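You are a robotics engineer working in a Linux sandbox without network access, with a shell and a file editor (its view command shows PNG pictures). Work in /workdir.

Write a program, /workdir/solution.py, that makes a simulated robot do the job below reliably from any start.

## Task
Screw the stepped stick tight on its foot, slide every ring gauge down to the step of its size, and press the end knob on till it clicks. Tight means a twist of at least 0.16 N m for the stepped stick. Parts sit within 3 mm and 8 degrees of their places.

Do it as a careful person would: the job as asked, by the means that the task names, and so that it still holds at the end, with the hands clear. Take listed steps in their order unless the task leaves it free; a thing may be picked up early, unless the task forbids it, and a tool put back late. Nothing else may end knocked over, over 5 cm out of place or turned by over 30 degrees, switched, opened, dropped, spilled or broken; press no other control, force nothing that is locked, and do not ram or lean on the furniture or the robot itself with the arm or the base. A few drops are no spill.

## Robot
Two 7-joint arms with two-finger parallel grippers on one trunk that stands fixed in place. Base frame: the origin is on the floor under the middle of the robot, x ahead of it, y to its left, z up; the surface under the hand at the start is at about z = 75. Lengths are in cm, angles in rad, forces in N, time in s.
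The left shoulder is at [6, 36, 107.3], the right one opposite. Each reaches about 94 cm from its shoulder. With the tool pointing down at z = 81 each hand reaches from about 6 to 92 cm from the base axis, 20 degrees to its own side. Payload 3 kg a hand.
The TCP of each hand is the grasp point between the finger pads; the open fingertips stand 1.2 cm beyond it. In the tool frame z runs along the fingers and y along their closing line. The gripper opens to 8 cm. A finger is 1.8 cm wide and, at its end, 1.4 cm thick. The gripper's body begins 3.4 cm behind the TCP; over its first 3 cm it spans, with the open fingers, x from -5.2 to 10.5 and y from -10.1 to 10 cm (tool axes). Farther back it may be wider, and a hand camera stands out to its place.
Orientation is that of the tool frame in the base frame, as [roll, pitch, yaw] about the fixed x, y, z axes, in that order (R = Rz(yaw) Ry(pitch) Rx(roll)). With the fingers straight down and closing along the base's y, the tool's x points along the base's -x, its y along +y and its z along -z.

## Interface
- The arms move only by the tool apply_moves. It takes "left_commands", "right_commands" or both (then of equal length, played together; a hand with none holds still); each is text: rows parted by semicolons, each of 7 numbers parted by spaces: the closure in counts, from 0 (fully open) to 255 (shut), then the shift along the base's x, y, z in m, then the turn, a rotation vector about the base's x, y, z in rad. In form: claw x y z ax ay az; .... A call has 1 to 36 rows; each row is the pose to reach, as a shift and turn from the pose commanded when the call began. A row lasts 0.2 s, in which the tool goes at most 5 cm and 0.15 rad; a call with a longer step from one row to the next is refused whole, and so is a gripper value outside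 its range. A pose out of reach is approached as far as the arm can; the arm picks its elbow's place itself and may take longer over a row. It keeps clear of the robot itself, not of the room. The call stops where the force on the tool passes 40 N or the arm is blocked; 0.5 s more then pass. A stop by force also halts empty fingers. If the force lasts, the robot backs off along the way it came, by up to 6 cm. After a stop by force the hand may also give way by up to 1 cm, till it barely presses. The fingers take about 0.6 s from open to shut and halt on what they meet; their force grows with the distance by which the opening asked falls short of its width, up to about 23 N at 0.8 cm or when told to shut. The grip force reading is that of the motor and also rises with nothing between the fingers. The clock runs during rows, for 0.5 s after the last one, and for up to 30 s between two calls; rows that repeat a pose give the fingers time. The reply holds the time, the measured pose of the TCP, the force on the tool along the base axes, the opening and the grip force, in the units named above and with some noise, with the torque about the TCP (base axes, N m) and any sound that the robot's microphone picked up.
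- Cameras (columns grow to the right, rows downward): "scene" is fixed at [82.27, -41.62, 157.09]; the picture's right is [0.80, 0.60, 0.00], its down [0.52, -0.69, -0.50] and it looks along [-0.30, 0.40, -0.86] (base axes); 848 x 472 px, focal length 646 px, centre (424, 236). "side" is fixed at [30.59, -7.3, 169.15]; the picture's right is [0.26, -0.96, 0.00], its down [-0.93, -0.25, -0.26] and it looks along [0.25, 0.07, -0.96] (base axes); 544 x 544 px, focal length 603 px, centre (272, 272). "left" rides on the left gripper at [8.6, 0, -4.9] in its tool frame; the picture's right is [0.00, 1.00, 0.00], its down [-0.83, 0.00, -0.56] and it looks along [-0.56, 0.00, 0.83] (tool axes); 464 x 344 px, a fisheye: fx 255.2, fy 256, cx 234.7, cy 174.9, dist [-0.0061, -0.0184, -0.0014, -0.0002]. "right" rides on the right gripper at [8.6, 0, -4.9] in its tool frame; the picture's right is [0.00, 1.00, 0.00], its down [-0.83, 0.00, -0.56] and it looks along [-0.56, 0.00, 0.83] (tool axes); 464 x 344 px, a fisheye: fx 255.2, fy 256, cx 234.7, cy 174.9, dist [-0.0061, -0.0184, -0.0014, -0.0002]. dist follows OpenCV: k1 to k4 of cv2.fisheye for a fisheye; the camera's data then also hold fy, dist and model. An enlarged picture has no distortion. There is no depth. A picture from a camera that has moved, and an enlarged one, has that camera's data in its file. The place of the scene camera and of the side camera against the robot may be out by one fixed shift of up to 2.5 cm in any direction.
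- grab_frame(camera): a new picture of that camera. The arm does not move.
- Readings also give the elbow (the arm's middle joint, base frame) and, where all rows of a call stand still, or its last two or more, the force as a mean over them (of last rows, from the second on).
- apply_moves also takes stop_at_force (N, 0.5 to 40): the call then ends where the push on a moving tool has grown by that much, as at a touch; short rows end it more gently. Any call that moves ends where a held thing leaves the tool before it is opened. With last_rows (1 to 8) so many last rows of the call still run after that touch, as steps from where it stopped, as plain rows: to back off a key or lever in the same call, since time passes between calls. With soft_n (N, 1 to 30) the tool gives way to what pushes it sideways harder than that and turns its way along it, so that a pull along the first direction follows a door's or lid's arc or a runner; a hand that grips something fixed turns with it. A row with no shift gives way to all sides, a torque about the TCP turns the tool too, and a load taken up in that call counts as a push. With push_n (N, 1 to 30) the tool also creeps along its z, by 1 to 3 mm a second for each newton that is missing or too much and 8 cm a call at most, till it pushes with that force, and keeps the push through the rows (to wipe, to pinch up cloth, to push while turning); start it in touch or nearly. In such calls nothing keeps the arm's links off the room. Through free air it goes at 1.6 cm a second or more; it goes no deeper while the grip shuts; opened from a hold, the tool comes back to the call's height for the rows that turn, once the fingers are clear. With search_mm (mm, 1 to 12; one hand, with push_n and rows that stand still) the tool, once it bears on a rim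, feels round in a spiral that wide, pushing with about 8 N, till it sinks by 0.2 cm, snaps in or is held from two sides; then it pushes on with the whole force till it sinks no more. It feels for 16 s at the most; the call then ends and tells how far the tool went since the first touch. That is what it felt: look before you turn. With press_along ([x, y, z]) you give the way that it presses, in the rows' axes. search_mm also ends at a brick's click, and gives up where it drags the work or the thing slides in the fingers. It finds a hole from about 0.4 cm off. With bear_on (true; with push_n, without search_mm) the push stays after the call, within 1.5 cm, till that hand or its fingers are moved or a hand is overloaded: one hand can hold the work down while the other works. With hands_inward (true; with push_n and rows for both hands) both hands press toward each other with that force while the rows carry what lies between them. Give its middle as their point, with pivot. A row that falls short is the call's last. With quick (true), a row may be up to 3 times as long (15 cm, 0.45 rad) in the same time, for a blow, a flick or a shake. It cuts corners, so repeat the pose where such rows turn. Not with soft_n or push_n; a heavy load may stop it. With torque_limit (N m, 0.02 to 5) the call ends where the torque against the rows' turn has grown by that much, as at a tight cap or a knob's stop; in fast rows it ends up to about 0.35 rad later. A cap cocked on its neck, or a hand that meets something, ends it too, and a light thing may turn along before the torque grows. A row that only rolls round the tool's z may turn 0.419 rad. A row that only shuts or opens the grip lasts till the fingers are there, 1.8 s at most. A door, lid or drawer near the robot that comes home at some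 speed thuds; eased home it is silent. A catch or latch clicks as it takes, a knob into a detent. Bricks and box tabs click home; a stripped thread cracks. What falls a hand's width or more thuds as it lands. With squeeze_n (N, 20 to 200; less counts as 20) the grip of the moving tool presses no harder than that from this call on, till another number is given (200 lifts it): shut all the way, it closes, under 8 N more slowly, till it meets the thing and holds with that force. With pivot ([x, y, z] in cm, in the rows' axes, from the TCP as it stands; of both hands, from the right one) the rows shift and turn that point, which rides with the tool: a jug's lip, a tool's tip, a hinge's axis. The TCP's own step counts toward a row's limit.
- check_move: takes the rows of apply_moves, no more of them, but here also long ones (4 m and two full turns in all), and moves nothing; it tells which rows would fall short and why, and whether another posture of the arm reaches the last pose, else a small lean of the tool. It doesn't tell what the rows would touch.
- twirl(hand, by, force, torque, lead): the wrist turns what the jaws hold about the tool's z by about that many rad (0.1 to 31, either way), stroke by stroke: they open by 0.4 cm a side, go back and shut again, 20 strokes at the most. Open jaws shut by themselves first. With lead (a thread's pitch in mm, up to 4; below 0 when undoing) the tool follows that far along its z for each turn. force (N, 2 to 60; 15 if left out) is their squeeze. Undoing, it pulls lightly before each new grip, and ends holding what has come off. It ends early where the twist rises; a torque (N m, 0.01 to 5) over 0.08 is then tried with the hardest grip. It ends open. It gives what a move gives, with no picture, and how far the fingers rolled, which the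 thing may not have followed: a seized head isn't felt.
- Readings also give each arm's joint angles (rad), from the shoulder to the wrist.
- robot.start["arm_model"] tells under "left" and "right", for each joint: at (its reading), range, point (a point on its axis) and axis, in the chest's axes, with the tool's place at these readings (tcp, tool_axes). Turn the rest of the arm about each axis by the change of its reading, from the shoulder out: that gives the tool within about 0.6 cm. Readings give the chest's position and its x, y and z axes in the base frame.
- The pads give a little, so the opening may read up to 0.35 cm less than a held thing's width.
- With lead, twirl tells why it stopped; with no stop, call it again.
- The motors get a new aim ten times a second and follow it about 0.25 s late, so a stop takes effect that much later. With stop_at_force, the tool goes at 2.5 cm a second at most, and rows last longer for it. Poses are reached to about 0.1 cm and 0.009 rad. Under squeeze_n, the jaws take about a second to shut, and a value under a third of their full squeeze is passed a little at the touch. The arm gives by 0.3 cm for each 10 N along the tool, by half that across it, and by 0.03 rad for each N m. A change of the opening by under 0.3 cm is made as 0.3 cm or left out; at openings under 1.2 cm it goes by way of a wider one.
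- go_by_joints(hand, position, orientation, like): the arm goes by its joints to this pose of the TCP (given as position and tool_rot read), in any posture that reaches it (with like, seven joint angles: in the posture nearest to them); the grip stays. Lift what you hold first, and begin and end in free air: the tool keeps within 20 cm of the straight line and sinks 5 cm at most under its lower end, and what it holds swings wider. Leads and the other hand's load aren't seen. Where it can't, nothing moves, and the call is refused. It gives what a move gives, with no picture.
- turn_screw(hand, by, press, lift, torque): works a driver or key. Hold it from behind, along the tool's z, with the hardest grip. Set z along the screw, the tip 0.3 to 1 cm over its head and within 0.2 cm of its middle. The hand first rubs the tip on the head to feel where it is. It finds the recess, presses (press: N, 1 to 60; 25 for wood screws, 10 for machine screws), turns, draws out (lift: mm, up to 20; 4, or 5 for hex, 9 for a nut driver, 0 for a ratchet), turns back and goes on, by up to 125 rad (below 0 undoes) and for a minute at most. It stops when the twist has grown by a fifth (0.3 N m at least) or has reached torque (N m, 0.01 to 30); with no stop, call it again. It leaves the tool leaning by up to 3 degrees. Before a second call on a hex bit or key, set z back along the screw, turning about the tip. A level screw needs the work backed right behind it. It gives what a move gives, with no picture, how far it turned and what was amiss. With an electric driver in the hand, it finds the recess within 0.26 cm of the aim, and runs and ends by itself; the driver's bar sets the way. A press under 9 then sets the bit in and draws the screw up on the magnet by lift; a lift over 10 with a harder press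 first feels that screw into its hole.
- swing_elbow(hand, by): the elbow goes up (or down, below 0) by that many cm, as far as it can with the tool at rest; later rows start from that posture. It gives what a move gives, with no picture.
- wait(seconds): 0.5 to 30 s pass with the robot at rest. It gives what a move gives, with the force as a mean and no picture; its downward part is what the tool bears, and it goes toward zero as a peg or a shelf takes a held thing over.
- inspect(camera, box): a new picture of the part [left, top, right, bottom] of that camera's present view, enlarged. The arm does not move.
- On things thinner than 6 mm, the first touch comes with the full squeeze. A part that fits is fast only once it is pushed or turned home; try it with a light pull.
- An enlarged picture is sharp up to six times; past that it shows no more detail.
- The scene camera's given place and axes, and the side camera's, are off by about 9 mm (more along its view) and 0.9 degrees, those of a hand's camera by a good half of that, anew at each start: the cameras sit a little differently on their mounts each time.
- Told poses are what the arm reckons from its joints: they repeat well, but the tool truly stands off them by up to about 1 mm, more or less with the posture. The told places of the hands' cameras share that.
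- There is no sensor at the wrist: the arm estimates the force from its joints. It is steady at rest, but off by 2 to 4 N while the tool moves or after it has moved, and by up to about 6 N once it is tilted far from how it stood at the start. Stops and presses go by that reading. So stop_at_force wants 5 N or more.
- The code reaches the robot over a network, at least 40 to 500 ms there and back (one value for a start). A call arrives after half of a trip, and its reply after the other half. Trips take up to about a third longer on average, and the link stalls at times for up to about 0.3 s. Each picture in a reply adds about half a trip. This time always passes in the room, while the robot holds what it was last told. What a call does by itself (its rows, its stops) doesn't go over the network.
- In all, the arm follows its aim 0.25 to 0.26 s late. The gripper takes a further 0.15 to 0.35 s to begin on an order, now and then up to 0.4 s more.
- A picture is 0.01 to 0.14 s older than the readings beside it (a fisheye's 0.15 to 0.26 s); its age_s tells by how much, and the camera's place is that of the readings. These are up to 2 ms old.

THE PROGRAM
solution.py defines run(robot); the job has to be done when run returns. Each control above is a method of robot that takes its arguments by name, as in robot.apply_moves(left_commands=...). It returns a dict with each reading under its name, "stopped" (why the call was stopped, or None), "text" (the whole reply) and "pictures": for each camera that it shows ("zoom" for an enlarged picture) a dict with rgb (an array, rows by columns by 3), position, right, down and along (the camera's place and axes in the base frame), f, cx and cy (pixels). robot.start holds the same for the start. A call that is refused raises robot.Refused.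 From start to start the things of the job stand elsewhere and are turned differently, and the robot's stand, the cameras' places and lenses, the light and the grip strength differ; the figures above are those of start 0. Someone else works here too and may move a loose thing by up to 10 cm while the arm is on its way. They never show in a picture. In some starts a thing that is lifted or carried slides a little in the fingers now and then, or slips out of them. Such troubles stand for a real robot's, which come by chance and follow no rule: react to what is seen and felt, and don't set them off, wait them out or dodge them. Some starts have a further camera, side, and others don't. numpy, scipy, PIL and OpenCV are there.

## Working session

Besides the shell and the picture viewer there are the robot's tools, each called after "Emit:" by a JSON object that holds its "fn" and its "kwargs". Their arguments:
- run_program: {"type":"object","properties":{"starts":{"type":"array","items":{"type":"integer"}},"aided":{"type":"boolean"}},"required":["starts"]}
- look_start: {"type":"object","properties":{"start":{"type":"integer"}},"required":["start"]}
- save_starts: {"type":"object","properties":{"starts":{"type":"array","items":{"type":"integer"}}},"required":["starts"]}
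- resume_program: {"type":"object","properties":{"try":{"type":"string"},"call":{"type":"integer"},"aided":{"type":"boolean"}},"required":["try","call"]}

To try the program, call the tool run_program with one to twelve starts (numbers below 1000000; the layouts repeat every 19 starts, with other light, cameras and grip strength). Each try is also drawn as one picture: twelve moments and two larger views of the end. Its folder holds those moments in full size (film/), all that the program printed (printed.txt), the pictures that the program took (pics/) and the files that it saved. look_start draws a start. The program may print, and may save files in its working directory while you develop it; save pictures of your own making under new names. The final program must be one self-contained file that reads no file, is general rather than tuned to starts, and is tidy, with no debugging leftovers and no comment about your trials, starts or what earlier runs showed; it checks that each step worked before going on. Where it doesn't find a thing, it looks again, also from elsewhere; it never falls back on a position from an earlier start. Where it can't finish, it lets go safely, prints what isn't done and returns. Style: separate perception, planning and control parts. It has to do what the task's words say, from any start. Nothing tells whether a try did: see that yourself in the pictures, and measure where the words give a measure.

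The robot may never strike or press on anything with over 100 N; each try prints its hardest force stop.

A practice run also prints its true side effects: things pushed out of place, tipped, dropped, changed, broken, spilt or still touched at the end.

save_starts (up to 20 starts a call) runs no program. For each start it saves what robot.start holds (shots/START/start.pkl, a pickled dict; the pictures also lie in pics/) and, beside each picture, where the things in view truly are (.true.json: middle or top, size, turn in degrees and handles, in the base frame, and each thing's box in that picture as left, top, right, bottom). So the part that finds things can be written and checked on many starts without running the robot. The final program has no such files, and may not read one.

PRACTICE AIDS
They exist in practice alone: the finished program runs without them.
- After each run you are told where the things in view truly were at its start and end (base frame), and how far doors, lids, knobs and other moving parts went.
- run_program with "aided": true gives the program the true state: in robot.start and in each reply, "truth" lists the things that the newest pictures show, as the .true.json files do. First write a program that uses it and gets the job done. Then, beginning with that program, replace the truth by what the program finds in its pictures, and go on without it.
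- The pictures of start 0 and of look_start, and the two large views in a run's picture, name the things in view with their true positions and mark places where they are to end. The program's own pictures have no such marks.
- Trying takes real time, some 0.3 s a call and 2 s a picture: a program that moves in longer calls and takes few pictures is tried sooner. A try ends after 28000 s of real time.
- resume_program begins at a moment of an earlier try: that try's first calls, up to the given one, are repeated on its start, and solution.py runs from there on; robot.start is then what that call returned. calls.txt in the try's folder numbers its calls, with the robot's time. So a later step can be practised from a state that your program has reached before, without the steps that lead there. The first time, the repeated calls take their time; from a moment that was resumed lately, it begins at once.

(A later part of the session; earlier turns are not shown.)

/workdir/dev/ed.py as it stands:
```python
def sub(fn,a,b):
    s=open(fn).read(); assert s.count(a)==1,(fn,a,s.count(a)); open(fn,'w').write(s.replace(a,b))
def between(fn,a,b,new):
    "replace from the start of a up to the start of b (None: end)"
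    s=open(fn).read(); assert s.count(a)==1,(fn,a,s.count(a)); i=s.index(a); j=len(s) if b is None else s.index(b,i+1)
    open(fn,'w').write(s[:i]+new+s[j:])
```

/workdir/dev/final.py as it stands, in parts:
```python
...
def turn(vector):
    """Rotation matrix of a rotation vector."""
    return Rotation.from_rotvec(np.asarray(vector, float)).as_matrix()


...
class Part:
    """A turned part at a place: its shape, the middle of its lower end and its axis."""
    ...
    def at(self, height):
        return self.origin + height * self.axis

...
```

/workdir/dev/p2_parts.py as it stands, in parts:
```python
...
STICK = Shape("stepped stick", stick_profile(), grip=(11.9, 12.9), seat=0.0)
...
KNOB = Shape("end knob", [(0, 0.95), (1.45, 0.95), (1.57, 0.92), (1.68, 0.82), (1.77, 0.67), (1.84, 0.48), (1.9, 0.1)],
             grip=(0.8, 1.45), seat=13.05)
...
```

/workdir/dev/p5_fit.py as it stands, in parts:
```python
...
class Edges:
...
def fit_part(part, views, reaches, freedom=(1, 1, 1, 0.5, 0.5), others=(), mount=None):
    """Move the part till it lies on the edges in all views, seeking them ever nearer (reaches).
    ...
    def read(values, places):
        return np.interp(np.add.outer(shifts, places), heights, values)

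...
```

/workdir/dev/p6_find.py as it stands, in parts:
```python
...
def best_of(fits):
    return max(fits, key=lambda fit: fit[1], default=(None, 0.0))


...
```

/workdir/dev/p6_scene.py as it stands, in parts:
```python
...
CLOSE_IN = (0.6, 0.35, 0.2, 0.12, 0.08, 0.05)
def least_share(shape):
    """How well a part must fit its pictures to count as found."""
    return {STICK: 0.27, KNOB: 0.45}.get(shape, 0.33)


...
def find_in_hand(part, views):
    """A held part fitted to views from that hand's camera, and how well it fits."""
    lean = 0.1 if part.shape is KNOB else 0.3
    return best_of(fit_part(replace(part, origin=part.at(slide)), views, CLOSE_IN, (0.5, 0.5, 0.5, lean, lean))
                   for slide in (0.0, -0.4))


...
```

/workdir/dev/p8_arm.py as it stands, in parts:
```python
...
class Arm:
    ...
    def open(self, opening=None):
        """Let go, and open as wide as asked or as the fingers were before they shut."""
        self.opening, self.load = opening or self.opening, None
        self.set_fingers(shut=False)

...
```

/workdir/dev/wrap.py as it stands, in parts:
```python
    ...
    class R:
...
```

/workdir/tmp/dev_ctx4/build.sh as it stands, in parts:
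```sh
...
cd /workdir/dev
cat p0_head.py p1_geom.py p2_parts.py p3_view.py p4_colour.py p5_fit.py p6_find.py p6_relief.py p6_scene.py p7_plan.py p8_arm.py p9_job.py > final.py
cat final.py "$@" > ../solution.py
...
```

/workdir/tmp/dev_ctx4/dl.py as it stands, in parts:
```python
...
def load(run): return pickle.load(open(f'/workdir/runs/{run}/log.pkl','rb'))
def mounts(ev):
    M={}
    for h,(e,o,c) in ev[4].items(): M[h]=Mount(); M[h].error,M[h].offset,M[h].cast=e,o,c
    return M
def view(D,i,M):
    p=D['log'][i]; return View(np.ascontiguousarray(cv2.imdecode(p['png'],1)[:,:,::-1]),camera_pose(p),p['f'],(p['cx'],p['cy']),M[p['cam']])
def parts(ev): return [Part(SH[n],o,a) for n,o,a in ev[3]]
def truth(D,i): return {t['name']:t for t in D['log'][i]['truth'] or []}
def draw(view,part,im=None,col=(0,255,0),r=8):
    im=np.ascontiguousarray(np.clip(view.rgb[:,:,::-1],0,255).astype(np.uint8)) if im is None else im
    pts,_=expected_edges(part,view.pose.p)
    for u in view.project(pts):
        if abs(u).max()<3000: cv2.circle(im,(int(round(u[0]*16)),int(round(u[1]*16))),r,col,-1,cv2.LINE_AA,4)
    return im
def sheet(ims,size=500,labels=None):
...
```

```bash
cd /workdir/dev; cat t_loc.py; cat t_sv.py; cat dl.py; cat ../all.txt | head -60; ls ../runs | tail -30
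```

```text
import os; os.environ['OMP_NUM_THREADS']=os.environ['OPENBLAS_NUM_THREADS']='1'
from ds import *
from multiprocessing import Pool
cv2.setNumThreads(1)
def crops(views,p,tag):
    out=[]
    for v in sharpest_views(views,p.middle,p.shape.length/2+1):
        u=v.project(p.middle); r=(p.shape.length/2+2)*v.scale_at(p.middle)
        out.append((draw(v,p)[max(0,int(u[1]-r)):int(u[1]+r),max(0,int(u[0]-r)):int(u[0]+r)],tag))
    return out
def one(s):
    ims=[]
    D,M,V,T,F=calibrated(s); t=time.time(); O=overviews(V); foot=Part(FOOT,F,UP)
    views=[v for h in V for k in V[h] if k!='cal' for v in V[h][k]]
    ground=Relief(board_heights(O)).with_parts([foot]); line=f"{s:2d} "; found=[]
    for sh in eval(sys.argv[1]):
        G=[g for o in O for g in guess(o,sh,foot)]; tr=T[sh.name]
        near=[np.linalg.norm(g.middle-tr['centre'])<3+4*(sh is STICK) for g in G]
        p,share=locate([g for g,n in zip(G,near) if n],views,ground,found+[foot])
        q,fs=locate([g for g,n in zip(G,near) if not n],views,ground,found+[foot])
        if p is None: line+='| NONE '; continue
        found.append(p); d=p.middle-tr['centre']; tl=np.degrees(p.tilt); tt=tr['tilt']
        if sh.bore: tl=min(tl,180-tl); tt=min(tt,180-tt)
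        bad=np.abs(d).max()>0.25 or abs(tl-tt)>5 or share<(0.35 if sh is STICK else 0.6)
        if bad or fs>.2 or not sh.bore or tl or tt: line+=f'|{sh.name[:3]} {share:.2f} {np.linalg.norm(d[:2]):.2f} {d[2]:+.2f}'+(f' {tl:.0f}/{tt}' if tt or tl else '')+('!!' if bad else '')+(f' F{fs:.2f}' if fs>.1 else '')
        if bad: ims+=crops(views,p,f'{s} {sh.name[:5]} {share:.2f}')
        if fs>0.4: ims+=crops(views,q,f'{s} FALSE {fs:.2f} {q.middle.round(0)}')
    return line+' %.1fs'%(time.time()-t),ims
if __name__=='__main__':
    ims=[]
    for line,i in Pool(2).imap(one,[int(a) for a in sys.argv[2:]] or sorted(RUNS)): print(line); ims+=i
    if ims: sheet(ims[:24],cols=6,size=280)
# re-run all surveys of logged runs
exec(open('dl.py').read())
from multiprocessing import Pool
import resource
def surveys(run):
    D=load(run); last=0
    for ev in D['ev']:
        if ev[0]!='read_scene': continue
        M=mounts(ev); V={}; T={}
        for i in range(last,ev[1]):
            if D['log'][i]['tag']=='photograph': V.setdefault(D['log'][i]['cam'],[]).append(view(D,i,M)); T.update(truth(D,i))
        last=ev[1]
        yield ev[1],[(vs[:5],vs[5:]) for vs in V.values()],T,D
def foot_of(run):
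    import re
    m=re.search(r'foot \[(.*?)\]',open(f'/workdir/runs/{run}/printed.txt').read()); return Part(FOOT,np.array(m.group(1).split(),float),UP)
def one(run):
    out=[]; foot=foot_of(run); g=globals(); loc=g['locate']; S={}
    def spy(roughs,*a):
        r=loc(roughs,*a)
        if r[0]: S[r[0].shape]=r[1]
        return r
    g['locate']=spy
    for k,(i,st,T,D) in enumerate(surveys(run)):
        if k>=MAX: break
        t=time.time(); on=[]
        for s in LOOSE:
            if s.name in T and np.linalg.norm(np.array(T[s.name]['centre'][:2])-foot.origin[:2])<0.5: on.append(Part(s,foot.at(BOSS_TOP+s.seat),UP))
        sc=read_scene(st,foot,on); line=f'{run} p{i} '
        for s in LOOSE[len(on):]:
            if s not in sc.loose: line+=f'|{s.name[:4]} MISSING {S.get(s,0):.2f}'; continue
            p=sc.loose[s]; tr=T.get(s.name)
            if not tr: continue
            d=p.middle-tr['centre']; tl=np.degrees(p.tilt); tt=tr['tilt']
            if s.bore: tl=min(tl,180-tl); tt=min(tt,180-tt)
            bad=np.abs(d).max()>0.25 or abs(tl-tt)>(5 if s.bore else 3)
            if bad or s is STICK or S[s]<0.5: line+=f'|{s.name[:4]} {S[s]:.2f} {np.linalg.norm(d[:2]):.2f} {d[2]:+.2f} {tl:.0f}/{tt}'+'!!'*int(bad)
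        out.append(line+' %.0fs %dMB'%(time.time()-t,resource.getrusage(0).ru_maxrss/1024))
    g['locate']=loc
    return '\n'.join(out)
if __name__=='__main__':
    MAX=int(sys.argv[1])
    for o in Pool(2,maxtasksperchild=1).imap(one,sys.argv[2:]): print(o,flush=True)
import os; os.environ['OMP_NUM_THREADS']=os.environ['OPENBLAS_NUM_THREADS']='1'
import pickle,glob,sys,time
exec(''.join(open('/workdir/dev/'+f).read() for f in sorted(glob.glob('p[0-8]_*.py',root_dir='/workdir/dev'))))
np.set_printoptions(precision=2,suppress=True,linewidth=220); cv2.setNumThreads(1)
SH={s.name:s for s in [FOOT,*LOOSE]}
def load(run): return pickle.load(open(f'/workdir/runs/{run}/log.pkl','rb'))
def mounts(ev):
    M={}
    for h,(e,o,c) in ev[4].items(): M[h]=Mount(); M[h].error,M[h].offset,M[h].cast=e,o,c
    return M
def view(D,i,M):
    p=D['log'][i]; return View(np.ascontiguousarray(cv2.imdecode(p['png'],1)[:,:,::-1]),camera_pose(p),p['f'],(p['cx'],p['cy']),M[p['cam']])
def parts(ev): return [Part(SH[n],o,a) for n,o,a in ev[3]]
def truth(D,i): return {t['name']:t for t in D['log'][i]['truth'] or []}
def draw(view,part,im=None,col=(0,255,0),r=8):
    im=np.ascontiguousarray(np.clip(view.rgb[:,:,::-1],0,255).astype(np.uint8)) if im is None else im
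    pts,_=expected_edges(part,view.pose.p)
    for u in view.project(pts):
        if abs(u).max()<3000: cv2.circle(im,(int(round(u[0]*16)),int(round(u[1]*16))),r,col,-1,cv2.LINE_AA,4)
    return im
def sheet(ims,size=500,labels=None):
    out=[]
    for k,im in enumerate(ims):
        s=size/max(im.shape[:2]); im=cv2.resize(im,None,fx=s,fy=s,interpolation=cv2.INTER_AREA if s<1 else cv2.INTER_LINEAR)
        c=np.zeros((size,size,3),np.uint8); c[:im.shape[0],:im.shape[1]]=im
        if labels: cv2.putText(c,str(labels[k]),(4,14),0,0.5,(0,255,255),1)
        out.append(c)
    n=max(1,1500//size)
    while len(out)%n and len(out)>n: out.append(np.zeros_like(out[0]))
    cv2.imwrite('/workdir/tmp/sheet.png',np.vstack([np.hstack(out[k:k+n]) for k in range(0,len(out),n)]))
== 0 [66.15, 12.83, 102.3] [56.74, -40.39, 101.08] [-0.01, -0.01, 107.31] ['scene', 'right', 'left', 'side'] [ 82.27 -41.62 157.09] 646.0 (472, 848, 3) (344, 464, 3) 255.2
    blue ring gauge [50.5, -13.8, 75.4] [3.0, 3.0, 0.9] -95.0 0 [75.0, 75.9]
    orange ring gauge [49.8, 3.5, 75.4] [2.8, 2.8, 0.9] -21.0 0 [75.0, 75.9]
    green ring gauge [73.9, -21.5, 75.4] [2.6, 2.6, 0.9] -85.0 0 [75.0, 75.9]
    purple ring gauge [59.6, 3.8, 75.4] [2.4, 2.4, 0.9] -52.0 0 [75.0, 75.9]
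    yellow ring gauge [74.7, -12.7, 75.4] [2.2, 2.2, 0.9] 111.0 0 [75.0, 75.9]
    red ring gauge [67.7, 1.1, 76.0] [2.0, 2.0, 0.9] -16.0 46 [74.8, 77.2]
    teal ring gauge [57.2, -5.3, 75.4] [1.8, 1.8, 0.9] 13.0 0 [75.0, 75.9]
    stepped stick [67.3, 21.9, 76.6] [3.4, 3.4, 13.9] 115.0 91 [74.2, 79.1]
    end knob [72.0, 8.5, 75.9] [1.9, 1.9, 1.9] 79.0 0 [75.0, 76.9]
    stick board [60.7, 15.8, 76.0] [8.0, 14.0, 2.0] -90.0 0 [75.0, 77.0]
    crucible [64.6, 33.3, 76.8] [6.3, 4.8, 3.7] -80.0 0 [75.0, 78.7]
    gauge board [63.5, -20.5, 75.8] [16.0, 16.0, 1.6] -90.0 0 [75.0, 76.6]
    gauge leaflet [87.9, -4.7, 88.3] [42.0, 19.3, 26.5] -89.0 0 [75.0, 101.5]
    crucible carriage [55.0, 33.0, 75.9] [4.8, 4.8, 1.8] -93.0 0 [75.0, 76.8]
    plaster flask [64.5, 42.0, 78.3] [5.5, 5.0, 5.0] -90.0 1 [75.8, 80.9]
    flask chock [64.5, 42.0, 76.2] [4.4, 5.2, 2.4] -90.0 0 [75.0, 77.4]
== 1 [57.11, 26.38, 102.0] [48.55, -21.61, 105.57] [-0.01, 0.0, 107.3] ['scene', 'right', 'left', 'side'] [ 72.5   66.79 133.54] 572.8 (472, 848, 3) (344, 464, 3) 255.2
    blue ring gauge [69.0, 5.2, 76.4] [3.0, 3.0, 0.9] -167.0 6 [75.8, 77.0]
    orange ring gauge [49.8, 16.7, 75.4] [2.8, 2.8, 0.9] -151.0 0 [75.0, 75.9]
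    green ring gauge [76.4, 19.1, 75.4] [2.6, 2.6, 0.9] -10.0 0 [75.0, 75.9]
    purple ring gauge [76.3, -9.0, 75.4] [2.4, 2.4, 0.9] -153.0 0 [75.0, 75.9]
    yellow ring gauge [79.6, -19.8, 75.4] [2.2, 2.2, 0.9] -141.0 0 [75.0, 75.9]
    red ring gauge [77.4, 13.6, 75.4] [2.0, 2.0, 0.9] 155.0 0 [75.0, 75.9]
    teal ring gauge [65.2, -25.5, 75.4] [1.8, 1.8, 0.9] -172.0 0 [75.0, 75.9]
    stepped stick [62.1, 12.2, 76.2] [3.4, 3.4, 13.9] -85.0 96 [73.5, 78.9]
    end knob [50.2, 29.9, 75.9] [1.9, 1.9, 1.9] 27.0 0 [75.0, 76.9]
    stick board [63.5, 23.5, 76.0] [8.0, 14.0, 2.0] -90.0 0 [75.0, 77.0]
    crucible carriage [55.0, 43.0, 75.9] [4.8, 4.8, 1.8] -93.0 0 [75.0, 76.8]
    crucible [64.6, 43.3, 76.8] [6.3, 4.8, 3.7] -80.0 0 [75.0, 78.7]
    gauge board [63.5, -10.5, 75.8] [16.0, 16.0, 1.6] -90.0 0 [75.0, 76.6]
    plaster flask [64.5, 52.0, 78.3] [5.5, 5.0, 5.0] -90.0 1 [75.8, 80.9]
    flask cradle [55.0, 51.5, 76.3] [4.8, 5.2, 2.7] -86.0 0 [75.0, 77.7]
    flask chock [64.5, 52.0, 76.2] [4.4, 5.2, 2.4] -90.0 0 [75.0, 77.4]
== 2 [60.4, 12.04, 103.11] [59.93, -31.05, 109.14] [-0.0, -0.0, 107.29] ['scene', 'right', 'left', 'side'] [ 19.22  77.29 161.39] 648.4 (472, 848, 3) (344, 464, 3) 255.2
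    blue ring gauge [48.9, 3.9, 75.4] [3.0, 3.0, 0.9] -106.0 0 [75.0, 75.9]
    orange ring gauge [63.9, -21.1, 76.4] [2.8, 2.8, 0.9] 163.0 0 [76.0, 76.9]
    green ring gauge [58.3, -31.8, 75.4] [2.6, 2.6, 0.9] -121.0 0 [75.0, 75.9]
    purple ring gauge [70.2, -12.3, 75.4] [2.4, 2.4, 0.9] 136.0 0 [75.0, 75.9]
    yellow ring gauge [70.7, -19.9, 75.4] [2.2, 2.2, 0.9] 144.0 0 [75.0, 75.9]
    red ring gauge [38.9, -13.5, 75.4] [2.0, 2.0, 0.9] -41.0 0 [75.0, 75.9]
    teal ring gauge [69.7, 7.3, 75.4] [1.8, 1.8, 0.9] 27.0 0 [75.0, 75.9]
    stepped stick [72.0, 3.5, 76.2] [3.4, 3.4, 13.9] 97.0 96 [73.6, 78.8]
    end knob [65.9, 3.7, 75.9] [1.9, 1.9, 1.9] -160.0 0 [75.0, 76.9]
    stick board [58.5, 13.5, 76.0] [8.0, 14.0, 2.0] -90.0 0 [75.0, 77.0]
    crucible [59.6, 33.3, 76.8] [6.3, 4.8, 3.7] -80.0 0 [75.0, 78.7]
    gauge leaflet [87.0, 0.6, 88.3] [42.0, 19.3, 26.5] -89.0 0 [75.0, 101.5]
    crucible carriage [50.0, 33.0, 75.9] [4.8, 4.8, 1.8] -93.0 0 [75.0, 76.8]
    gauge board [57.3, -17.3, 75.8] [16.0, 16.0, 1.6] -80.0 0 [75.0, 76.6]
    plaster flask [59.5, 42.0, 78.3] [5.5, 5.0, 5.0] -90.0 1 [75.8, 80.9]
    flask chock [59.5, 42.0, 76.2] [4.4, 5.2, 2.4] -90.0 0 [75.0, 77.4]
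== 3 [55.53, 19.5, 109.69] [47.41, -22.72, 109.21] [-0.0, -0.02, 107.3] ['scene', 'right', 'left', 'side'] [ 78.84 -36.77 160.29] 580.0 (472, 848, 3) (344, 464, 3) 255.2
    blue ring gauge [65.6, 1.0, 76.0] [3.0, 3.0, 0.9] -89.0 21 [75.0, 76.9]
    orange ring gauge [50.6, 6.8, 75.4] [2.8, 2.8, 0.9] 139.0 0 [75.0, 75.9]
    green ring gauge [74.0, -10.3, 75.4] [2.6, 2.6, 0.9] 50.0 0 [75.0, 75.9]
    purple ring gauge [70.8, -23.0, 75.4] [2.4, 2.4, 0.9] -9.0 0 [75.0, 75.9]
    yellow ring gauge [45.8, -22.4, 75.4] [2.2, 2.2, 0.9] -166.0 0 [75.0, 75.9]
    red ring gauge [62.3, -14.6, 76.4] [2.0, 2.0, 0.9] -27.0 0 [76.0, 76.9]
    teal ring gauge [44.6, -4.5, 75.4] [1.8, 1.8, 0.9] -148.0 0 [75.0, 75.9]
    stepped stick [69.2, 14.0, 76.7] [3.4, 3.4, 13.9] -29.0 101 [73.5, 79.9]
022_start15
022_start18
022_start19
022_start3
022_start4
022_start5
022_start7
022_start8
022_start9
023_start19
023_start4
024_start20
024_start21
024_start25
024_start29
025_start20
026_start20
027_start20
027_start21
027_start22
027_start26
027_start29
027_start30
027_start33
027_start34
028_start20
029_start21
029_start29
029_start30
029_start34
```

```bash
cd /workdir; sed -n 1,70p runs/029_start34/printed.txt | cut -c1-260
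```

```text
    0 #0 survey 
  143 #100    calibrate [(array([ 0.76, -0.02,  0.62, -0.  , -0.01,  0.  ]), array([ 0.05, -0.01,  0.  ])), (array([ 0.02,  0.16, -0.56,  0.  ,  0.01, -0.01]), array([-0.05,  0.01,  0.  ]))]
  143 #100    read_scene p45 foot [65.51 -8.56 75.  ] step [78.3 -4.  76.2] 96; blue [59.7 -1.9 75.4] 0; oran [ 64.7 -33.5  76.4] 43; gree [ 57.3 -43.2  75.4] 0; purp [ 44.6 -22.8  75.4] 0; yell [ 61.2 -16.2  76.1] 36; red  [46.2 -3.9 75.4] 0; teal [ 75.9 -19.
  143 #100 mount_stick 
  143 #100 put_aside stepped stick
  178 #107    find_again p46 steppe 0.63 moved[-0.11  0.06 -0.01] tilt 96.0 err[ 0.03 -0.06 -0.01] tilt 96/96
  185 #110    take right h-109 t-96 c1.2 w2.06 z77.33
  194 #114      down 1.98 of 2.00  F [ 0.9 -0.4 -3.1] over 0.39
  198 #117    find_again p47 steppe 0.57 moved[-0.03  0.07 -0.04] tilt 96.0 err[ 0.07  0.06 -0.04] tilt 96/96
  198 #117 mount_stick 
  214 #124    find_again p48 steppe 0.61 moved[-0.04 -0.12 -0.02] tilt 96.0 err[-0.   -0.05 -0.05] tilt 96/96
  221 #127    take left h68 t96 c0.3 w1.10 z76.32
  235 #134    find_in_hand p50 steppe 0.20 moved[-0.24 -0.08  0.12] tilt 0.3 err[ 1.22 -0.51 -0.15] tilt 0/13
  235 #134    axis_as_seen p50 [0.03 0.01 0.  ]
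  242 #136      down 2.38 of 2.38  F [-0.5 -0.3 -2.8] over 0.00
  243 #137 screw_stick 
  252 #141    stick_on_foot p51 None
Setback: the stick does not stand on the foot.
  252 #141 recover 
  257 #144 survey 
  262 #148    stick_on_foot p52 None
  314 #195    read_scene p87 foot [65.51 -8.56 75.  ] step [54.2 -3.8 76.2] 96; blue [59.7 -1.9 75.4] 0; oran [ 64.7 -33.5  76.4] 43; gree [ 57.3 -43.1  75.4] 0; purp [ 44.6 -22.8  75.4] 0; yell [ 61.2 -16.2  76.2] 37; red  [46.2 -3.9 75.4] 0; teal [ 75.9 -19.
  314 #195 mount_stick 
  336 #199    find_again p88 steppe 0.59 moved[ 0.08  0.14 -0.03] tilt 96.0 err[ 0.12 -0.03 -0.04] tilt 96/96
  343 #202    take right h-23 t-96 c1.4 w1.10 z76.32
  355 #209    find_in_hand p90 steppe 0.69 moved[-0.63 -0.34  0.32] tilt 4.4 err[ 0.02 -0.06  0.05] tilt 4/5
  355 #209    axis_as_seen p90 [0.07 0.01 0.  ]
  359 #213    find_in_hand p92 steppe 0.68 moved[-0.02  0.01  0.01] tilt 0.2 err[ 0.05 -0.04  0.08] tilt 0/0
  359 #213    axis_as_seen p92 [0.04 0.   0.  ]
  365 #215      down 1.71 of 2.34 TOUCH F [-2.4 -0.4 -2.1] over 0.63
  366 #216 screw_stick 
  377 #221    stick_on_foot p93 0.5180202649230949
  386 #225      down 3.51 of 3.50  F [-0.3 -0.6  1.8] 
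  448 #226     twirl None ['fingers rolled: 17.104', 'strokes: 7']
  518 #227     twirl it turns too hard, or the strokes slip, at about 0.16 N m ['fingers rolled: 11.781', 'strokes: 9', 'stopped: it turns too hard, or the strokes slip, at about 0.16 N m']
  525 #232    stick_on_foot p94 0.03980096549923928
  525 #232 tighten_collar 
  563 #248    has_turned p96 (np.True_, 0.51)
  576 #255    has_turned p97 (np.False_, 0.95)
  576 #255 slide_on_ring blue ring gauge
  598 #263    find_again p98 blue r 0.71 moved[-0.03  0.05  0.  ] tilt 0.0 err[-0.03 -0.02  0.05] tilt 0/0
  604 #266    take right h-10 t38 c1.8 w2.81 z76.53
  611 #271    find_in_hand p99 blue r 0.70 moved[-0.04 -0.06 -0.05] tilt 0.9 err[-0.04 -0.02 -0.06] tilt 1/0
  611 #271    axis_as_seen p99 [-0.   -0.02  0.  ]
  620 #273      down 11.59 of 11.61  F [ 0.  -0.5 -0.9] over 1.75
  630 #278    find_on_stick p100 blue r 0.93 over -0.04 err[ 0.02 -0.06 -0.09] tilt 1/0
  630 #278 slide_on_ring orange ring gauge
  636 #282    find_again p101 orange 0.84 moved[-0.   -0.08 -0.04] tilt 41.7 err[ 0.   -0.15  0.07] tilt 42/42
Setback: the fingers shut to 0.0 cm instead of 2.7 cm.
  642 #285 recover 
  648 #288 survey 
  654 #292    find_on_stick p102 orange 0.00 over -0.50 err[ 6.51 27.14  4.55] tilt 0/0
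  705 #334    read_scene p131 foot [65.51 -8.56 75.  ] oran [ 58.9 -35.9  75.4] 0; gree [ 57.4 -43.1  75.4] 0; purp [ 44.6 -22.8  75.4] 0; yell [ 61.2 -16.2  76.1] 36; red  [46.1 -3.9 75.4] 0; teal [ 75.9 -19.1  75.4] 0; end  [ 72.4 -23.   76. ] 0 MISSING []
  705 #334 slide_on_ring orange ring gauge
  736 #341    find_again p132 orange 0.85 moved[0.06 0.12 0.  ] tilt 0.0 err[-0.05 -0.12  0.05] tilt 0/0
  742 #344    take right h60 t38 c2.5 w2.64 z76.60
  758 #350    find_in_hand p133 orange 0.70 moved[ 0.   -0.13 -0.06] tilt 0.1 err[-0.07 -0.07 -0.1 ] tilt 0/1
  758 #350    axis_as_seen p133 [-0.01  0.01  0.  ]
  766 #352      down 10.19 of 11.61 TOUCH F [-0.9  0.4 -1.3] over 1.50
  777 #357    find_on_stick p134 orange 0.71 over 0.04 err[ 0.02 -0.07  0.09] tilt 2/1
  777 #357 slide_on_ring green ring gauge
  789 #362    find_again p135 green  0.86 moved[-0.11 -0.04  0.  ] tilt 0.0 err[-0.06 -0.05  0.05] tilt 0/0
  795 #365    take right h50 t38 c1.4 w2.46 z76.54
  811 #371    find_in_hand p136 green  0.74 moved[-0.03  0.   -0.07] tilt 0.4 err[-0.14 -0.03 -0.1 ] tilt 0/0
  811 #371    axis_as_seen p136 [-0.02  0.02  0.  ]
  819 #373      down 9.44 of 10.05 TOUCH F [-0.1 -1.9  0.4] over 0.69
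  829 #378    find_on_stick p137 green  0.79 over 0.83 err[ 0.03 -0.06  0.07] tilt 6/6
  829 #378 slide_on_ring green ring gauge
  829 #378 lead_down green ring gauge
  842 #382      down 9.77 of 9.84  F [-0.8 -1.5  1. ] 
```

```bash
cd /workdir; sed -n 71,130p runs/029_start34/printed.txt | cut -c1-260; ls runs/029_start34; sed -n 280,290p runs/029_start34/calls.txt | cut -c1-300
```

```text
  846 #384      down 0.58 of 0.75  F [-0.7 -1.9  3.6] 
  856 #389    find_on_stick p138 green  0.79 over -0.02 err[ 0.   -0.05  0.03] tilt 2/1
  856 #389 slide_on_ring purple ring gauge
  866 #393    find_again p139 purple 0.91 moved[0.1  0.08 0.  ] tilt 0.0 err[ 0.   -0.04  0.05] tilt 0/0
  873 #396    take right h110 t38 c1.6 w2.20 z76.53
  888 #402    find_in_hand p140 purple 0.74 moved[ 0.04 -0.08 -0.05] tilt 0.3 err[-0.07 -0.06 -0.02] tilt 0/0
  888 #402    axis_as_seen p140 [-0.03  0.01  0.  ]
  895 #404      down 8.55 of 8.47  F [-0.2  0.3  0.6] over -0.00
  905 #409    find_on_stick p141 purple 0.92 over 0.01 err[ 0.03 -0.06  0.06] tilt 2/1
  905 #409 slide_on_ring yellow ring gauge
  915 #413    find_again p142 yellow 0.84 moved[ 0.01  0.07 -0.02] tilt 35.6 err[0.08 0.03 0.1 ] tilt 36/37
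  922 #416    take right h112 t34 c2.6 w2.06 z77.23
  937 #422    find_in_hand p143 yellow 0.80 moved[ 0.05  0.09 -0.06] tilt 1.9 err[-0.05 -0.05  0.02] tilt 2/2
  937 #422    axis_as_seen p143 [-0.03  0.01  0.  ]
  943 #424      down 5.41 of 6.83 TOUCH F [-1.  -0.7 -0.5] over 1.50
  953 #429    find_on_stick p144 yellow 0.88 over 0.05 err[ 0.05 -0.07  0.1 ] tilt 1/1
  953 #429 slide_on_ring red ring gauge
  963 #433    find_again p145 red ri 0.90 moved[0.02 0.09 0.  ] tilt 0.0 err[-0.04 -0.03  0.05] tilt 0/0
  969 #436    take right h-10 t38 c1.7 w1.83 z76.55
  976 #441    find_in_hand p146 red ri 0.75 moved[-0.04  0.02 -0.03] tilt 0.3 err[-0.13 -0.06 -0.08] tilt 0/0
  976 #441    axis_as_seen p146 [-0.04  0.    0.  ]
  982 #443      down 5.22 of 5.21  F [-0.9 -1.   0.9] over 0.07
  992 #448    find_on_stick p147 red ri 0.85 over 0.04 err[ 0.02 -0.06  0.09] tilt 1/1
  992 #448 slide_on_ring teal ring gauge
 1001 #452    find_again p148 teal r 0.80 moved[-0.18  0.01  0.  ] tilt 0.0 err[-0.04 -0.07  0.05] tilt 0/0
 1005 #454     apply_moves stopped in row 7 (right hand): the arm was blocked (forearm on something outside); the commanded pose is now the measured one []
 1005 #454 {'left_position': array([ 41.94,  36.06, 117.98]), 'left_tool_rot': array([-3.14,  0.  , -3.14]), 'left_force': array([-0.8,  0.8,  0. ]), 'left_grasp_force': array(0.1), 'left_joint angles': array([ 0.08, -0.64, -0.06,  2.39, -0.03,  1.39,  0.04]),
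Traceback (most recent call last):
  File "solution.py", line 2238, in run
    try: _run(R())
         ~~~~^^^^^
  File "solution.py", line 2165, in run
    job.work()
    ~~~~~~~~^^
  File "solution.py", line 2143, in work
    step()
    ~~~~^^
  File "solution.py", line 2220, in w
    r=f(self,*a,**k)
  File "solution.py", line 2057, in slide_on_ring
    arm = self.fetch(ring)
  File "solution.py", line 2048, in fetch
    grasp = self.take(grasps) if grasps else self.put_aside(part)
            ~~~~~~~~~^^^^^^^^
  File "solution.py", line 2220, in w
    r=f(self,*a,**k)
  File "solution.py", line 1885, in take
    if arm.go_straight(grasp.pose, step=0.3, touch=6) and arm.pose.p[2] > grasp.pose.p[2] + 0.3:
       ~~~~~~~~~~~~~~~^^^^^^^^^^^^^^^^^^^^^^^^^^^^^^^
  File "solution.py", line 1660, in go_straight
    return self.follow(poses_between(self.pose, goal, step=step), touch)
           ~~~~~~~~~~~^^^^^^^^^^^^^^^^^^^^^^^^^^^^^^^^^^^^^^^^^^^^^^^^^^
  File "solution.py", line 1649, in follow
    self.readings = self.call("apply_moves", **self.rows(leg + leg[-1:]), **options)
                    ~~~~~~~~~^^^^^^^^^^^^^^^^^^^^^^^^^^^^^^^^^^^^^^^^^^^^^^^^^^^^^^^
  File "solution.py", line 1618, in call
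    reply = getattr(self.robot, control)(**arguments)
  File "solution.py", line 2196, in f
    if STOP_ON_BLOCK: raise KeyError('blocked')
                      ^^^^^^^^^^^^^^^^^^^^^^^^^
calls.txt
film
film.png
log.pkl
pics
printed.txt
solution.py
280 634.3 s apply_moves
281 635.7 s apply_moves
282 636.1 s inspect
283 637.7 s apply_moves
284 640.1 s apply_moves
285 642.1 s apply_moves
286 643.5 s wait
287 645.3 s apply_moves
288 648.3 s apply_moves
289 648.7 s check_move
290 652.5 s apply_moves
```

```bash
cd /workdir/dev; cat > s1.py <<'E'
exec(open('dl.py').read())
D=load('029_start34')
ims=[];lab=[]
for ev in D['ev']:
    if ev[0]=='find_in_hand' and ev[3][0][0].startswith('step') and len(ims)<4:
        M=mounts(ev)
        for i in (ev[1]-2,ev[1]-1):
            v=view(D,i,M); ims.append(draw(v,parts(ev)[-1])); lab.append(i)
M=mounts(D['ev'][-1])
for i in (101,):
    ims.append(view(D,i,M).rgb[:,:,::-1].copy()); lab.append(i)
sheet(ims,500,lab)
for c in D['calls'][281:286]: print(c[0],{k:(v if len(str(v))<200 else str(v)[-100:]) for k,v in c[1].items()},{k:v for k,v in c[2].items() if k.startswith('right') and k[6:] in('position','force','width','grasp_force','tool_rot')}, c[2].get('stopped'))
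E
python3 s1.py
```

```text
inspect {'camera': 'right', 'box': [195, 163, 273, 241]} {} None
apply_moves {'right_commands': '129 -0.00025 -0.00025 -0.01030 0.00205 0.00174 -0.00019;129 -0.00050 -0.00049 -0.02060 0.00410 0.00348 -0.00039;129 -0.00050 -0.00049 -0.02060 0.00410 0.00348 -0.00039'} {'right_position': [64.74, -33.58, 79.23], 'right_tool_rot': [3.141, 0.005, -1.597], 'right_force': [-1.6, -1.4, -0.4], 'right_width': 4.09, 'right_grasp_force': 0.1} None
apply_moves {'right_commands': ' 0.00021 -0.01930 -0.00501 -0.00046 -0.00238;129 0.00010 0.00021 -0.01930 -0.00501 -0.00046 -0.00238', 'stop_at_force': 6} {'right_position': [64.77, -33.56, 77.31], 'right_tool_rot': [3.142, -0.004, -1.597], 'right_force': [0.7, -1.2, 0.2], 'right_width': 4.09, 'right_grasp_force': 0.1} None
apply_moves {'right_commands': '255 0.00000 0.00000 0.00000 0.00000 0.00000 0.00000;255 0.00000 0.00000 0.00000 0.00000 0.00000 0.00000;255 0.00000 0.00000 0.00000 0.00000 0.00000 0.00000'} {'right_position': [64.77, -33.56, 77.32], 'right_tool_rot': [3.142, -0.003, -1.606], 'right_force': [0.8, -1.5, 0.4], 'right_width': 0.0, 'right_grasp_force': 17.5} None
wait {'seconds': 0.5} {'right_position': [64.77, -33.56, 77.32], 'right_tool_rot': [3.142, -0.003, -1.606], 'right_force': [0.8, -1.5, 0.5], 'right_width': 0.0, 'right_grasp_force': 17.7} None
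```

View /workdir/tmp/sheet.png

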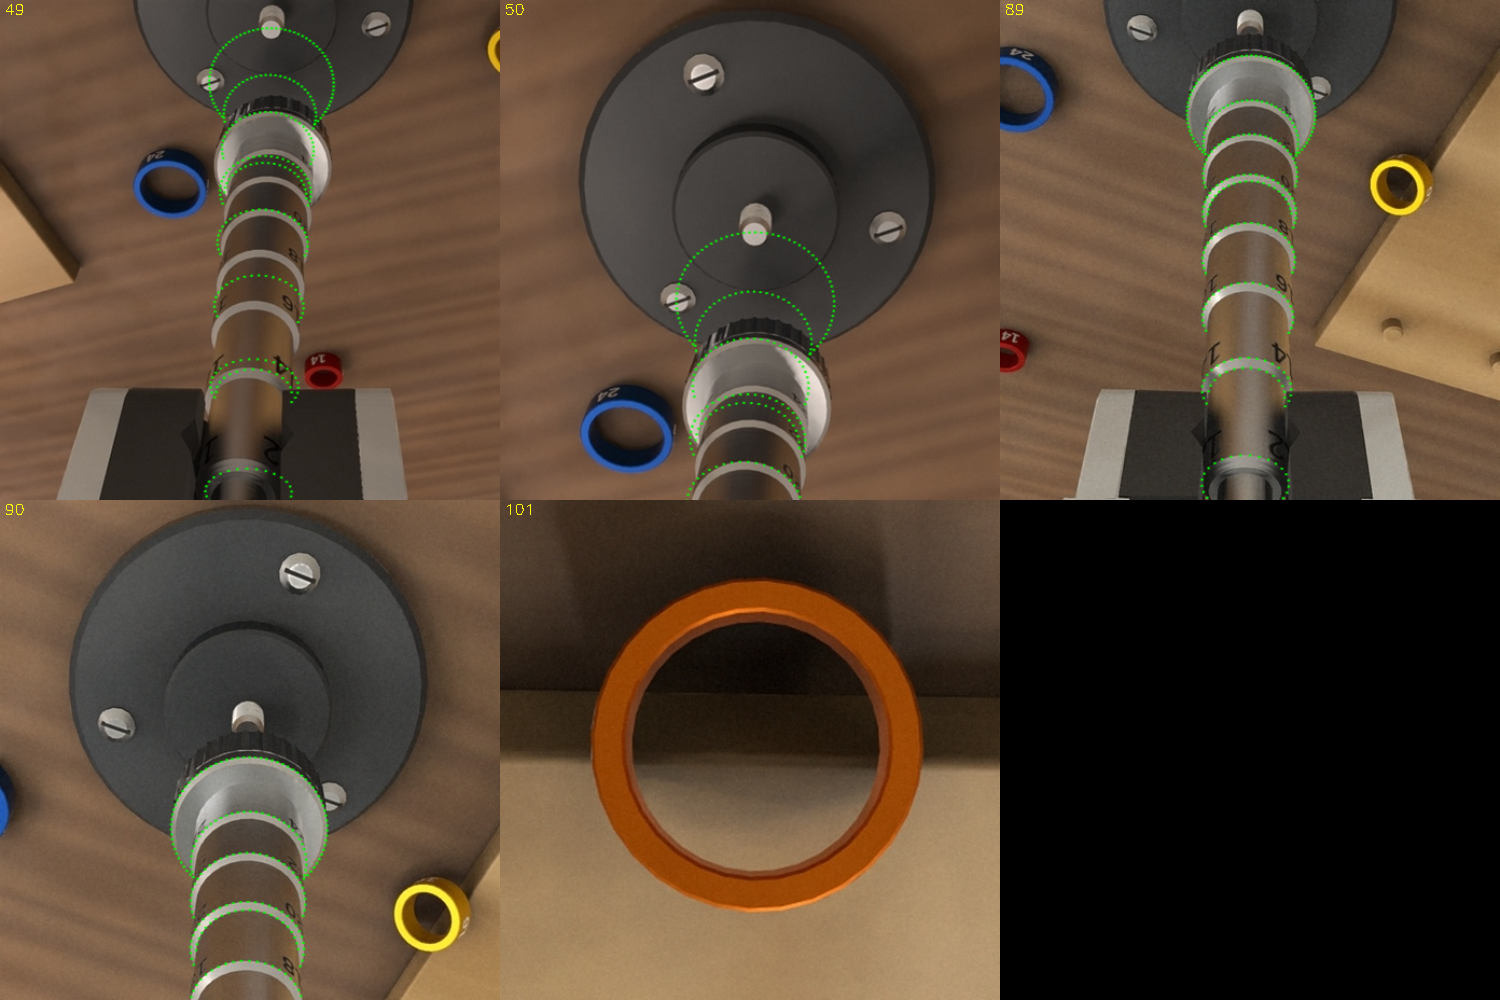

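```bash
cd /workdir/runs; for r in 02[3-9]_*; do echo "== $r"; awk '/find_in_hand.*steppe/{print; f=1; next} f&&/ down /{print; f=0} /stick_on_foot/{print}' $r/printed.txt | cut -c1-150 | head -9; done
```

```text
== 023_start19
  196 #135    find_in_hand p53 steppe 0.71 moved[ 0.2  -0.03 -0.18] tilt 1.6 err[ 0.01 -0.    0.01] tilt 2/2
  199 #139    find_in_hand p55 steppe 0.71 moved[ 0.02 -0.   -0.03] tilt 0.3 err[-0.01  0.03  0.03] tilt 0/0
  204 #141      down 1.71 of 2.29 TOUCH F [ 0.6 -2.2 -0.7] over 0.58
  213 #146    stick_on_foot p56 0.5625098756177067
  354 #157    stick_on_foot p57 0.04364760624686426
  402 #179    stick_on_foot p60 0.027286656740812987
  457 #228    stick_on_foot p93 -0.041446181014890726
  518 #240    stick_on_foot p94 -0.04527159954976412
== 023_start4
  160 #123    find_in_hand p53 steppe 0.69 moved[ 1.16 -0.29  0.19] tilt 4.9 err[0.04 0.11 0.1 ] tilt 5/5
  162 #127    find_in_hand p55 steppe 0.70 moved[ 0.04 -0.02 -0.02] tilt 0.2 err[-0.03  0.03  0.07] tilt 0/0
  167 #129      down 1.74 of 2.31 TOUCH F [-0.6  0.5 -1.2] over 0.57
  176 #134    stick_on_foot p56 0.5528665659202829
  316 #145    stick_on_foot p57 0.09539136651460467
== 024_start20
== 024_start21
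  176 #133    stick_on_foot p50 None
  258 #199    find_in_hand p88 steppe 0.65 moved[ 0.39 -0.04 -0.18] tilt 0.2 err[-0.   -0.    0.13] tilt 0/0
  261 #203    find_in_hand p90 steppe 0.66 moved[-0.02 -0.01 -0.03] tilt 0.2 err[-0.03 -0.01  0.11] tilt 0/0
  266 #205      down 1.65 of 2.24 TOUCH F [ 1.1  0.9 -2.8] over 0.59
  274 #210    stick_on_foot p91 0.5300572350603545
  415 #222    stick_on_foot p92 0.053255060967046575
== 024_start25
  204 #155    stick_on_foot p66 None
  292 #218    find_in_hand p105 steppe 0.65 moved[ 0.09  0.01 -0.16] tilt 0.6 err[ 0.07 -0.03  0.07] tilt 1/1
  297 #220      down 1.75 of 2.35 TOUCH F [-0.6 -3.   1.3] over 0.60
  307 #225    stick_on_foot p106 0.5126067686679079
  444 #236    stick_on_foot p107 -0.004822532281878011
== 024_start29
== 025_start20
== 026_start20
== 027_start20
  226 #138    find_in_hand p54 steppe 0.69 moved[-0.07  0.12  0.04] tilt 0.2 err[0.   0.12 0.1 ] tilt 0/0
  233 #140      down 1.65 of 2.32 TOUCH F [ 0.  -0.5 -3.3] over 0.67
  245 #145    stick_on_foot p55 0.549889141751251
  397 #156    stick_on_foot p56 0.06629628501774221
== 027_start21
== 027_start22
  224 #153    find_in_hand p55 steppe 0.66 moved[ 0.49 -0.19 -0.03] tilt 3.2 err[0.01 0.04 0.04] tilt 3/3
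  228 #157    find_in_hand p57 steppe 0.67 moved[0.01 0.01 0.03] tilt 0.3 err[0.08 0.02 0.06] tilt 0/0
  235 #159      down 1.69 of 2.27 TOUCH F [ 0.4  0.7 -2.8] over 0.58
  246 #164    stick_on_foot p58 0.49121926842016705
  371 #175    stick_on_foot p59 0.05192905699551886
== 027_start26
== 027_start29
  218 #149    stick_on_foot p55 None
  332 #215    stick_on_foot p93 None
  437 #280    stick_on_foot p130 None
  544 #345    stick_on_foot p168 None
  651 #409    stick_on_foot p205 None
  759 #475    stick_on_foot p243 None
  868 #541    stick_on_foot p281 None
== 027_start30
  208 #142    stick_on_foot p53 None
  312 #208    stick_on_foot p91 None
  419 #276    find_in_hand p130 steppe 0.29 moved[-0.53  0.31 -0.26] tilt 6.6 err[-0.49  0.11 -0.27] tilt 7/5
  422 #280    find_in_hand p132 steppe 0.68 moved[ 1.1  -0.58  0.4 ] tilt 8.6 err[ 0.02 -0.02  0.01] tilt 9/8
  426 #284    find_in_hand p134 steppe 0.71 moved[-0.1   0.07 -0.03] tilt 0.5 err[ 0.07 -0.01  0.01] tilt 1/1
  432 #286      down 1.76 of 2.30 TOUCH F [ 0.8  0.7 -2.1] over 0.54
  442 #291    stick_on_foot p135 0.4853389084295685
  582 #302    stick_on_foot p136 0.03574931247841562
== 027_start33
== 027_start34
  214 #123    stick_on_foot p47 None
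  324 #185    stick_on_foot p84 None
  462 #257    stick_on_foot p119 None
  558 #314    stick_on_foot p157 None
  651 #369    stick_on_foot p193 None
  744 #422    stick_on_foot p226 None
  845 #480    stick_on_foot p264 None
== 028_start20
== 029_start21
  182 #132    find_in_hand p52 steppe 0.66 moved[-1.34  0.5   0.04] tilt 7.7 err[ 0.05 -0.01  0.07] tilt 8/8
  184 #136    find_in_hand p54 steppe 0.65 moved[ 0.07 -0.05 -0.02] tilt 0.3 err[ 0.   -0.06  0.03] tilt 0/0
  189 #138      down 1.67 of 2.27 TOUCH F [-1.4  0.8 -2.8] over 0.60
  199 #143    stick_on_foot p55 0.5317779163001717
  346 #154    stick_on_foot p56 0.004670037492502388
== 029_start29
  236 #156    stick_on_foot p56 None
  334 #224    find_in_hand p96 steppe 0.69 moved[-0.04 -0.02 -0.09] tilt 1.0 err[0.04 0.04 0.1 ] tilt 1/1
  340 #226      down 1.66 of 2.30 TOUCH F [ 1.9  0.7 -1.8] over 0.64
  349 #231    stick_on_foot p97 0.49556751067171945
  493 #242    stick_on_foot p98 0.00934355178914359
== 029_start30
  202 #142    stick_on_foot p53 None
  289 #208    find_in_hand p92 steppe 0.71 moved[-0.16 -0.08 -0.04] tilt 0.4 err[ 0.06 -0.03  0.02] tilt 0/1
  294 #210      down 1.62 of 2.22 TOUCH F [ 0.6 -0.3 -0.7] over 0.60
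  303 #215    stick_on_foot p93 0.4713943802883023
  438 #226    stick_on_foot p94 0.028153411612990453
== 029_start34
  235 #134    find_in_hand p50 steppe 0.20 moved[-0.24 -0.08  0.12] tilt 0.3 err[ 1.22 -0.51 -0.15] tilt 0/13
  242 #136      down 2.38 of 2.38  F [-0.5 -0.3 -2.8] over 0.00
  252 #141    stick_on_foot p51 None
  262 #148    stick_on_foot p52 None
  355 #209    find_in_hand p90 steppe 0.69 moved[-0.63 -0.34  0.32] tilt 4.4 err[ 0.02 -0.06  0.05] tilt 4/5
  359 #213    find_in_hand p92 steppe 0.68 moved[-0.02  0.01  0.01] tilt 0.2 err[ 0.05 -0.04  0.08] tilt 0/0
  365 #215      down 1.71 of 2.34 TOUCH F [-2.4 -0.4 -2.1] over 0.63
  377 #221    stick_on_foot p93 0.5180202649230949
  525 #232    stick_on_foot p94 0.03980096549923928
```

```bash
cd /workdir/dev; python3 - <<'E'
from ed import *
sub('p6_scene.py','{STICK: 0.27, KNOB: 0.45}','{STICK: 0.27, KNOB: 0.35}')
E
timeout 560 python3 t_loc.py "[KNOB]" 2>&1 | tail -30
```

```text
 1 |end 0.70 0.03 +0.05 F0.38 10.6s
 2 |end 0.56 0.04 +0.05!! F0.18 9.2s
 3 |end 0.70 0.06 +0.05 F0.34 9.3s
 4 |end 0.72 0.14 +0.05 F0.25 10.1s
 5 |end 0.60 0.05 +0.05!! F0.26 10.3s
 6 |end 0.56 0.10 +0.05!! F0.33 11.5s
 7 |end 0.67 0.06 +0.05 F0.20 9.8s
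 8 |end 0.51 0.04 +0.05!! F0.23 10.7s
 9 |end 0.75 0.07 +0.05 F0.40 8.3s
10 |end 0.74 0.03 +0.05 F0.51 9.4s
11 |end 0.70 0.05 +0.11 99/98 F0.19 8.3s
13 |end 0.60 0.04 +0.05 F0.41 8.8s
14 |end 0.75 0.08 +0.05 F0.29 8.0s
15 |end 0.64 0.02 +0.05 F0.21 10.3s
18 |end 0.41 0.04 -0.15 0/10!! F0.25 10.9s
19 |end 0.58 0.05 +0.05!! F0.23 9.9s
```

```bash
cd /workdir/dev; python3 - <<'E'
from ed import *
between('p6_scene.py','def find_in_hand','def axis_as_seen','''def find_in_hand(part, views, closing):
    """A held part fitted to views from that hand's camera, and how well it fits.

    It may have slid between the pads, or swung about their closing line."""
    grip, lean, fits = np.mean(part.shape.grip), 0.1 if part.shape is KNOB else 0.3, []
    for swing in (0.0, 0.1, -0.1, 0.2, -0.2, 0.3, -0.3, 0.42, -0.42):
        axis = turn(swing * closing) @ part.axis
        fits += [fit_part(Part(part.shape, part.at(grip) - (grip + slide) * axis, axis), views, CLOSE_IN,
                          (0.5, 0.5, 0.5, lean, lean)) for slide in (0.0, 0.4)]
        if best_of(fits)[1] > 0.58:
            break
    return best_of(fits)


''')
E
cat > s2.py <<'E'
exec(open('dl.py').read())
from multiprocessing import Pool
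def one(run):
    D=load(run); out=[]
    for ev in D['ev']:
        if ev[0]!='find_in_hand': continue
        p,q=parts(ev)[0],parts(ev)[-1]; M=mounts(ev)
        n=2 if p.shape is STICK else 1
        V=[view(D,i,M) for i in range(ev[1]-n,ev[1])]
        t=time.time(); r,s=find_in_hand(p,V,V[0].told.R[:,0]); tr=truth(D,ev[1]-1).get(p.shape.name)
        e=r.middle-tr['centre'] if tr else np.zeros(3)
        if not p.shape.bore or s<0.6 or abs(e).max()>0.2: out.append(f"{run} p{ev[1]-1} {p.shape.name[:6]} {s:.2f} err {e} tilt {np.degrees(r.tilt):.0f}/{tr and tr['tilt']} {time.time()-t:.1f}s")
    return '\n'.join(out)
for o in Pool(2).imap(one,sys.argv[1:]): print(o)
E
python3 s2.py 027_start20 027_start22 027_start30 029_start21 029_start29 029_start30 029_start34
```

```text
027_start20 p54 steppe 0.68 err [-0.    0.12  0.09] tilt 0/0 0.1s
027_start20 p86 end kn 0.74 err [-0.11  0.1   0.02] tilt 0/0 0.0s
027_start20 p87 end kn 0.76 err [-0.14  0.07 -0.02] tilt 0/0 0.0s
027_start20 p88 end kn 0.75 err [-0.13  0.11  0.04] tilt 0/0 0.0s
027_start20 p89 end kn 0.76 err [-0.15  0.13  0.08] tilt 0/0 0.0s
027_start22 p55 steppe 0.65 err [0.01 0.04 0.04] tilt 3/3 0.1s
027_start22 p57 steppe 0.67 err [0.07 0.03 0.04] tilt 0/0 0.1s
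027_start22 p85 end kn 0.74 err [-0.06  0.01 -0.02] tilt 0/0 0.0s
027_start22 p86 end kn 0.75 err [-0.1   0.06  0.04] tilt 1/0 0.0s
027_start30 p130 steppe 0.71 err [ 0.04 -0.08  0.05] tilt 5/5 0.2s
027_start30 p132 steppe 0.68 err [ 0.02 -0.02  0.  ] tilt 9/8 0.1s
027_start30 p134 steppe 0.71 err [ 0.06 -0.01  0.  ] tilt 0/1 0.1s
029_start21 p52 steppe 0.65 err [ 0.05 -0.01  0.07] tilt 8/8 0.1s
029_start21 p54 steppe 0.66 err [ 0.   -0.06  0.03] tilt 0/0 0.1s
029_start21 p113 end kn 0.72 err [-0.1  -0.02  0.02] tilt 1/0 0.0s
029_start29 p96 steppe 0.70 err [0.04 0.04 0.1 ] tilt 1/1 0.1s
029_start29 p159 end kn 0.76 err [-0.09  0.02  0.01] tilt 0/0 0.0s
029_start30 p92 steppe 0.71 err [ 0.05 -0.03  0.  ] tilt 0/1 0.1s
029_start30 p232 end kn 0.54 err [-0.26  0.05  0.12] tilt 5/98 0.4s
029_start30 p233 end kn 0.60 err [-0.32  0.05 -0.  ] tilt 6/90 0.1s
029_start30 p234 end kn 0.59 err [-0.32  0.09 -0.03] tilt 5/89 0.1s
029_start34 p50 steppe 0.65 err [ 0.08 -0.04  0.09] tilt 13/13 0.3s
029_start34 p90 steppe 0.69 err [ 0.02 -0.06  0.05] tilt 4/5 0.1s
029_start34 p92 steppe 0.69 err [ 0.05 -0.04  0.08] tilt 0/0 0.1s
```

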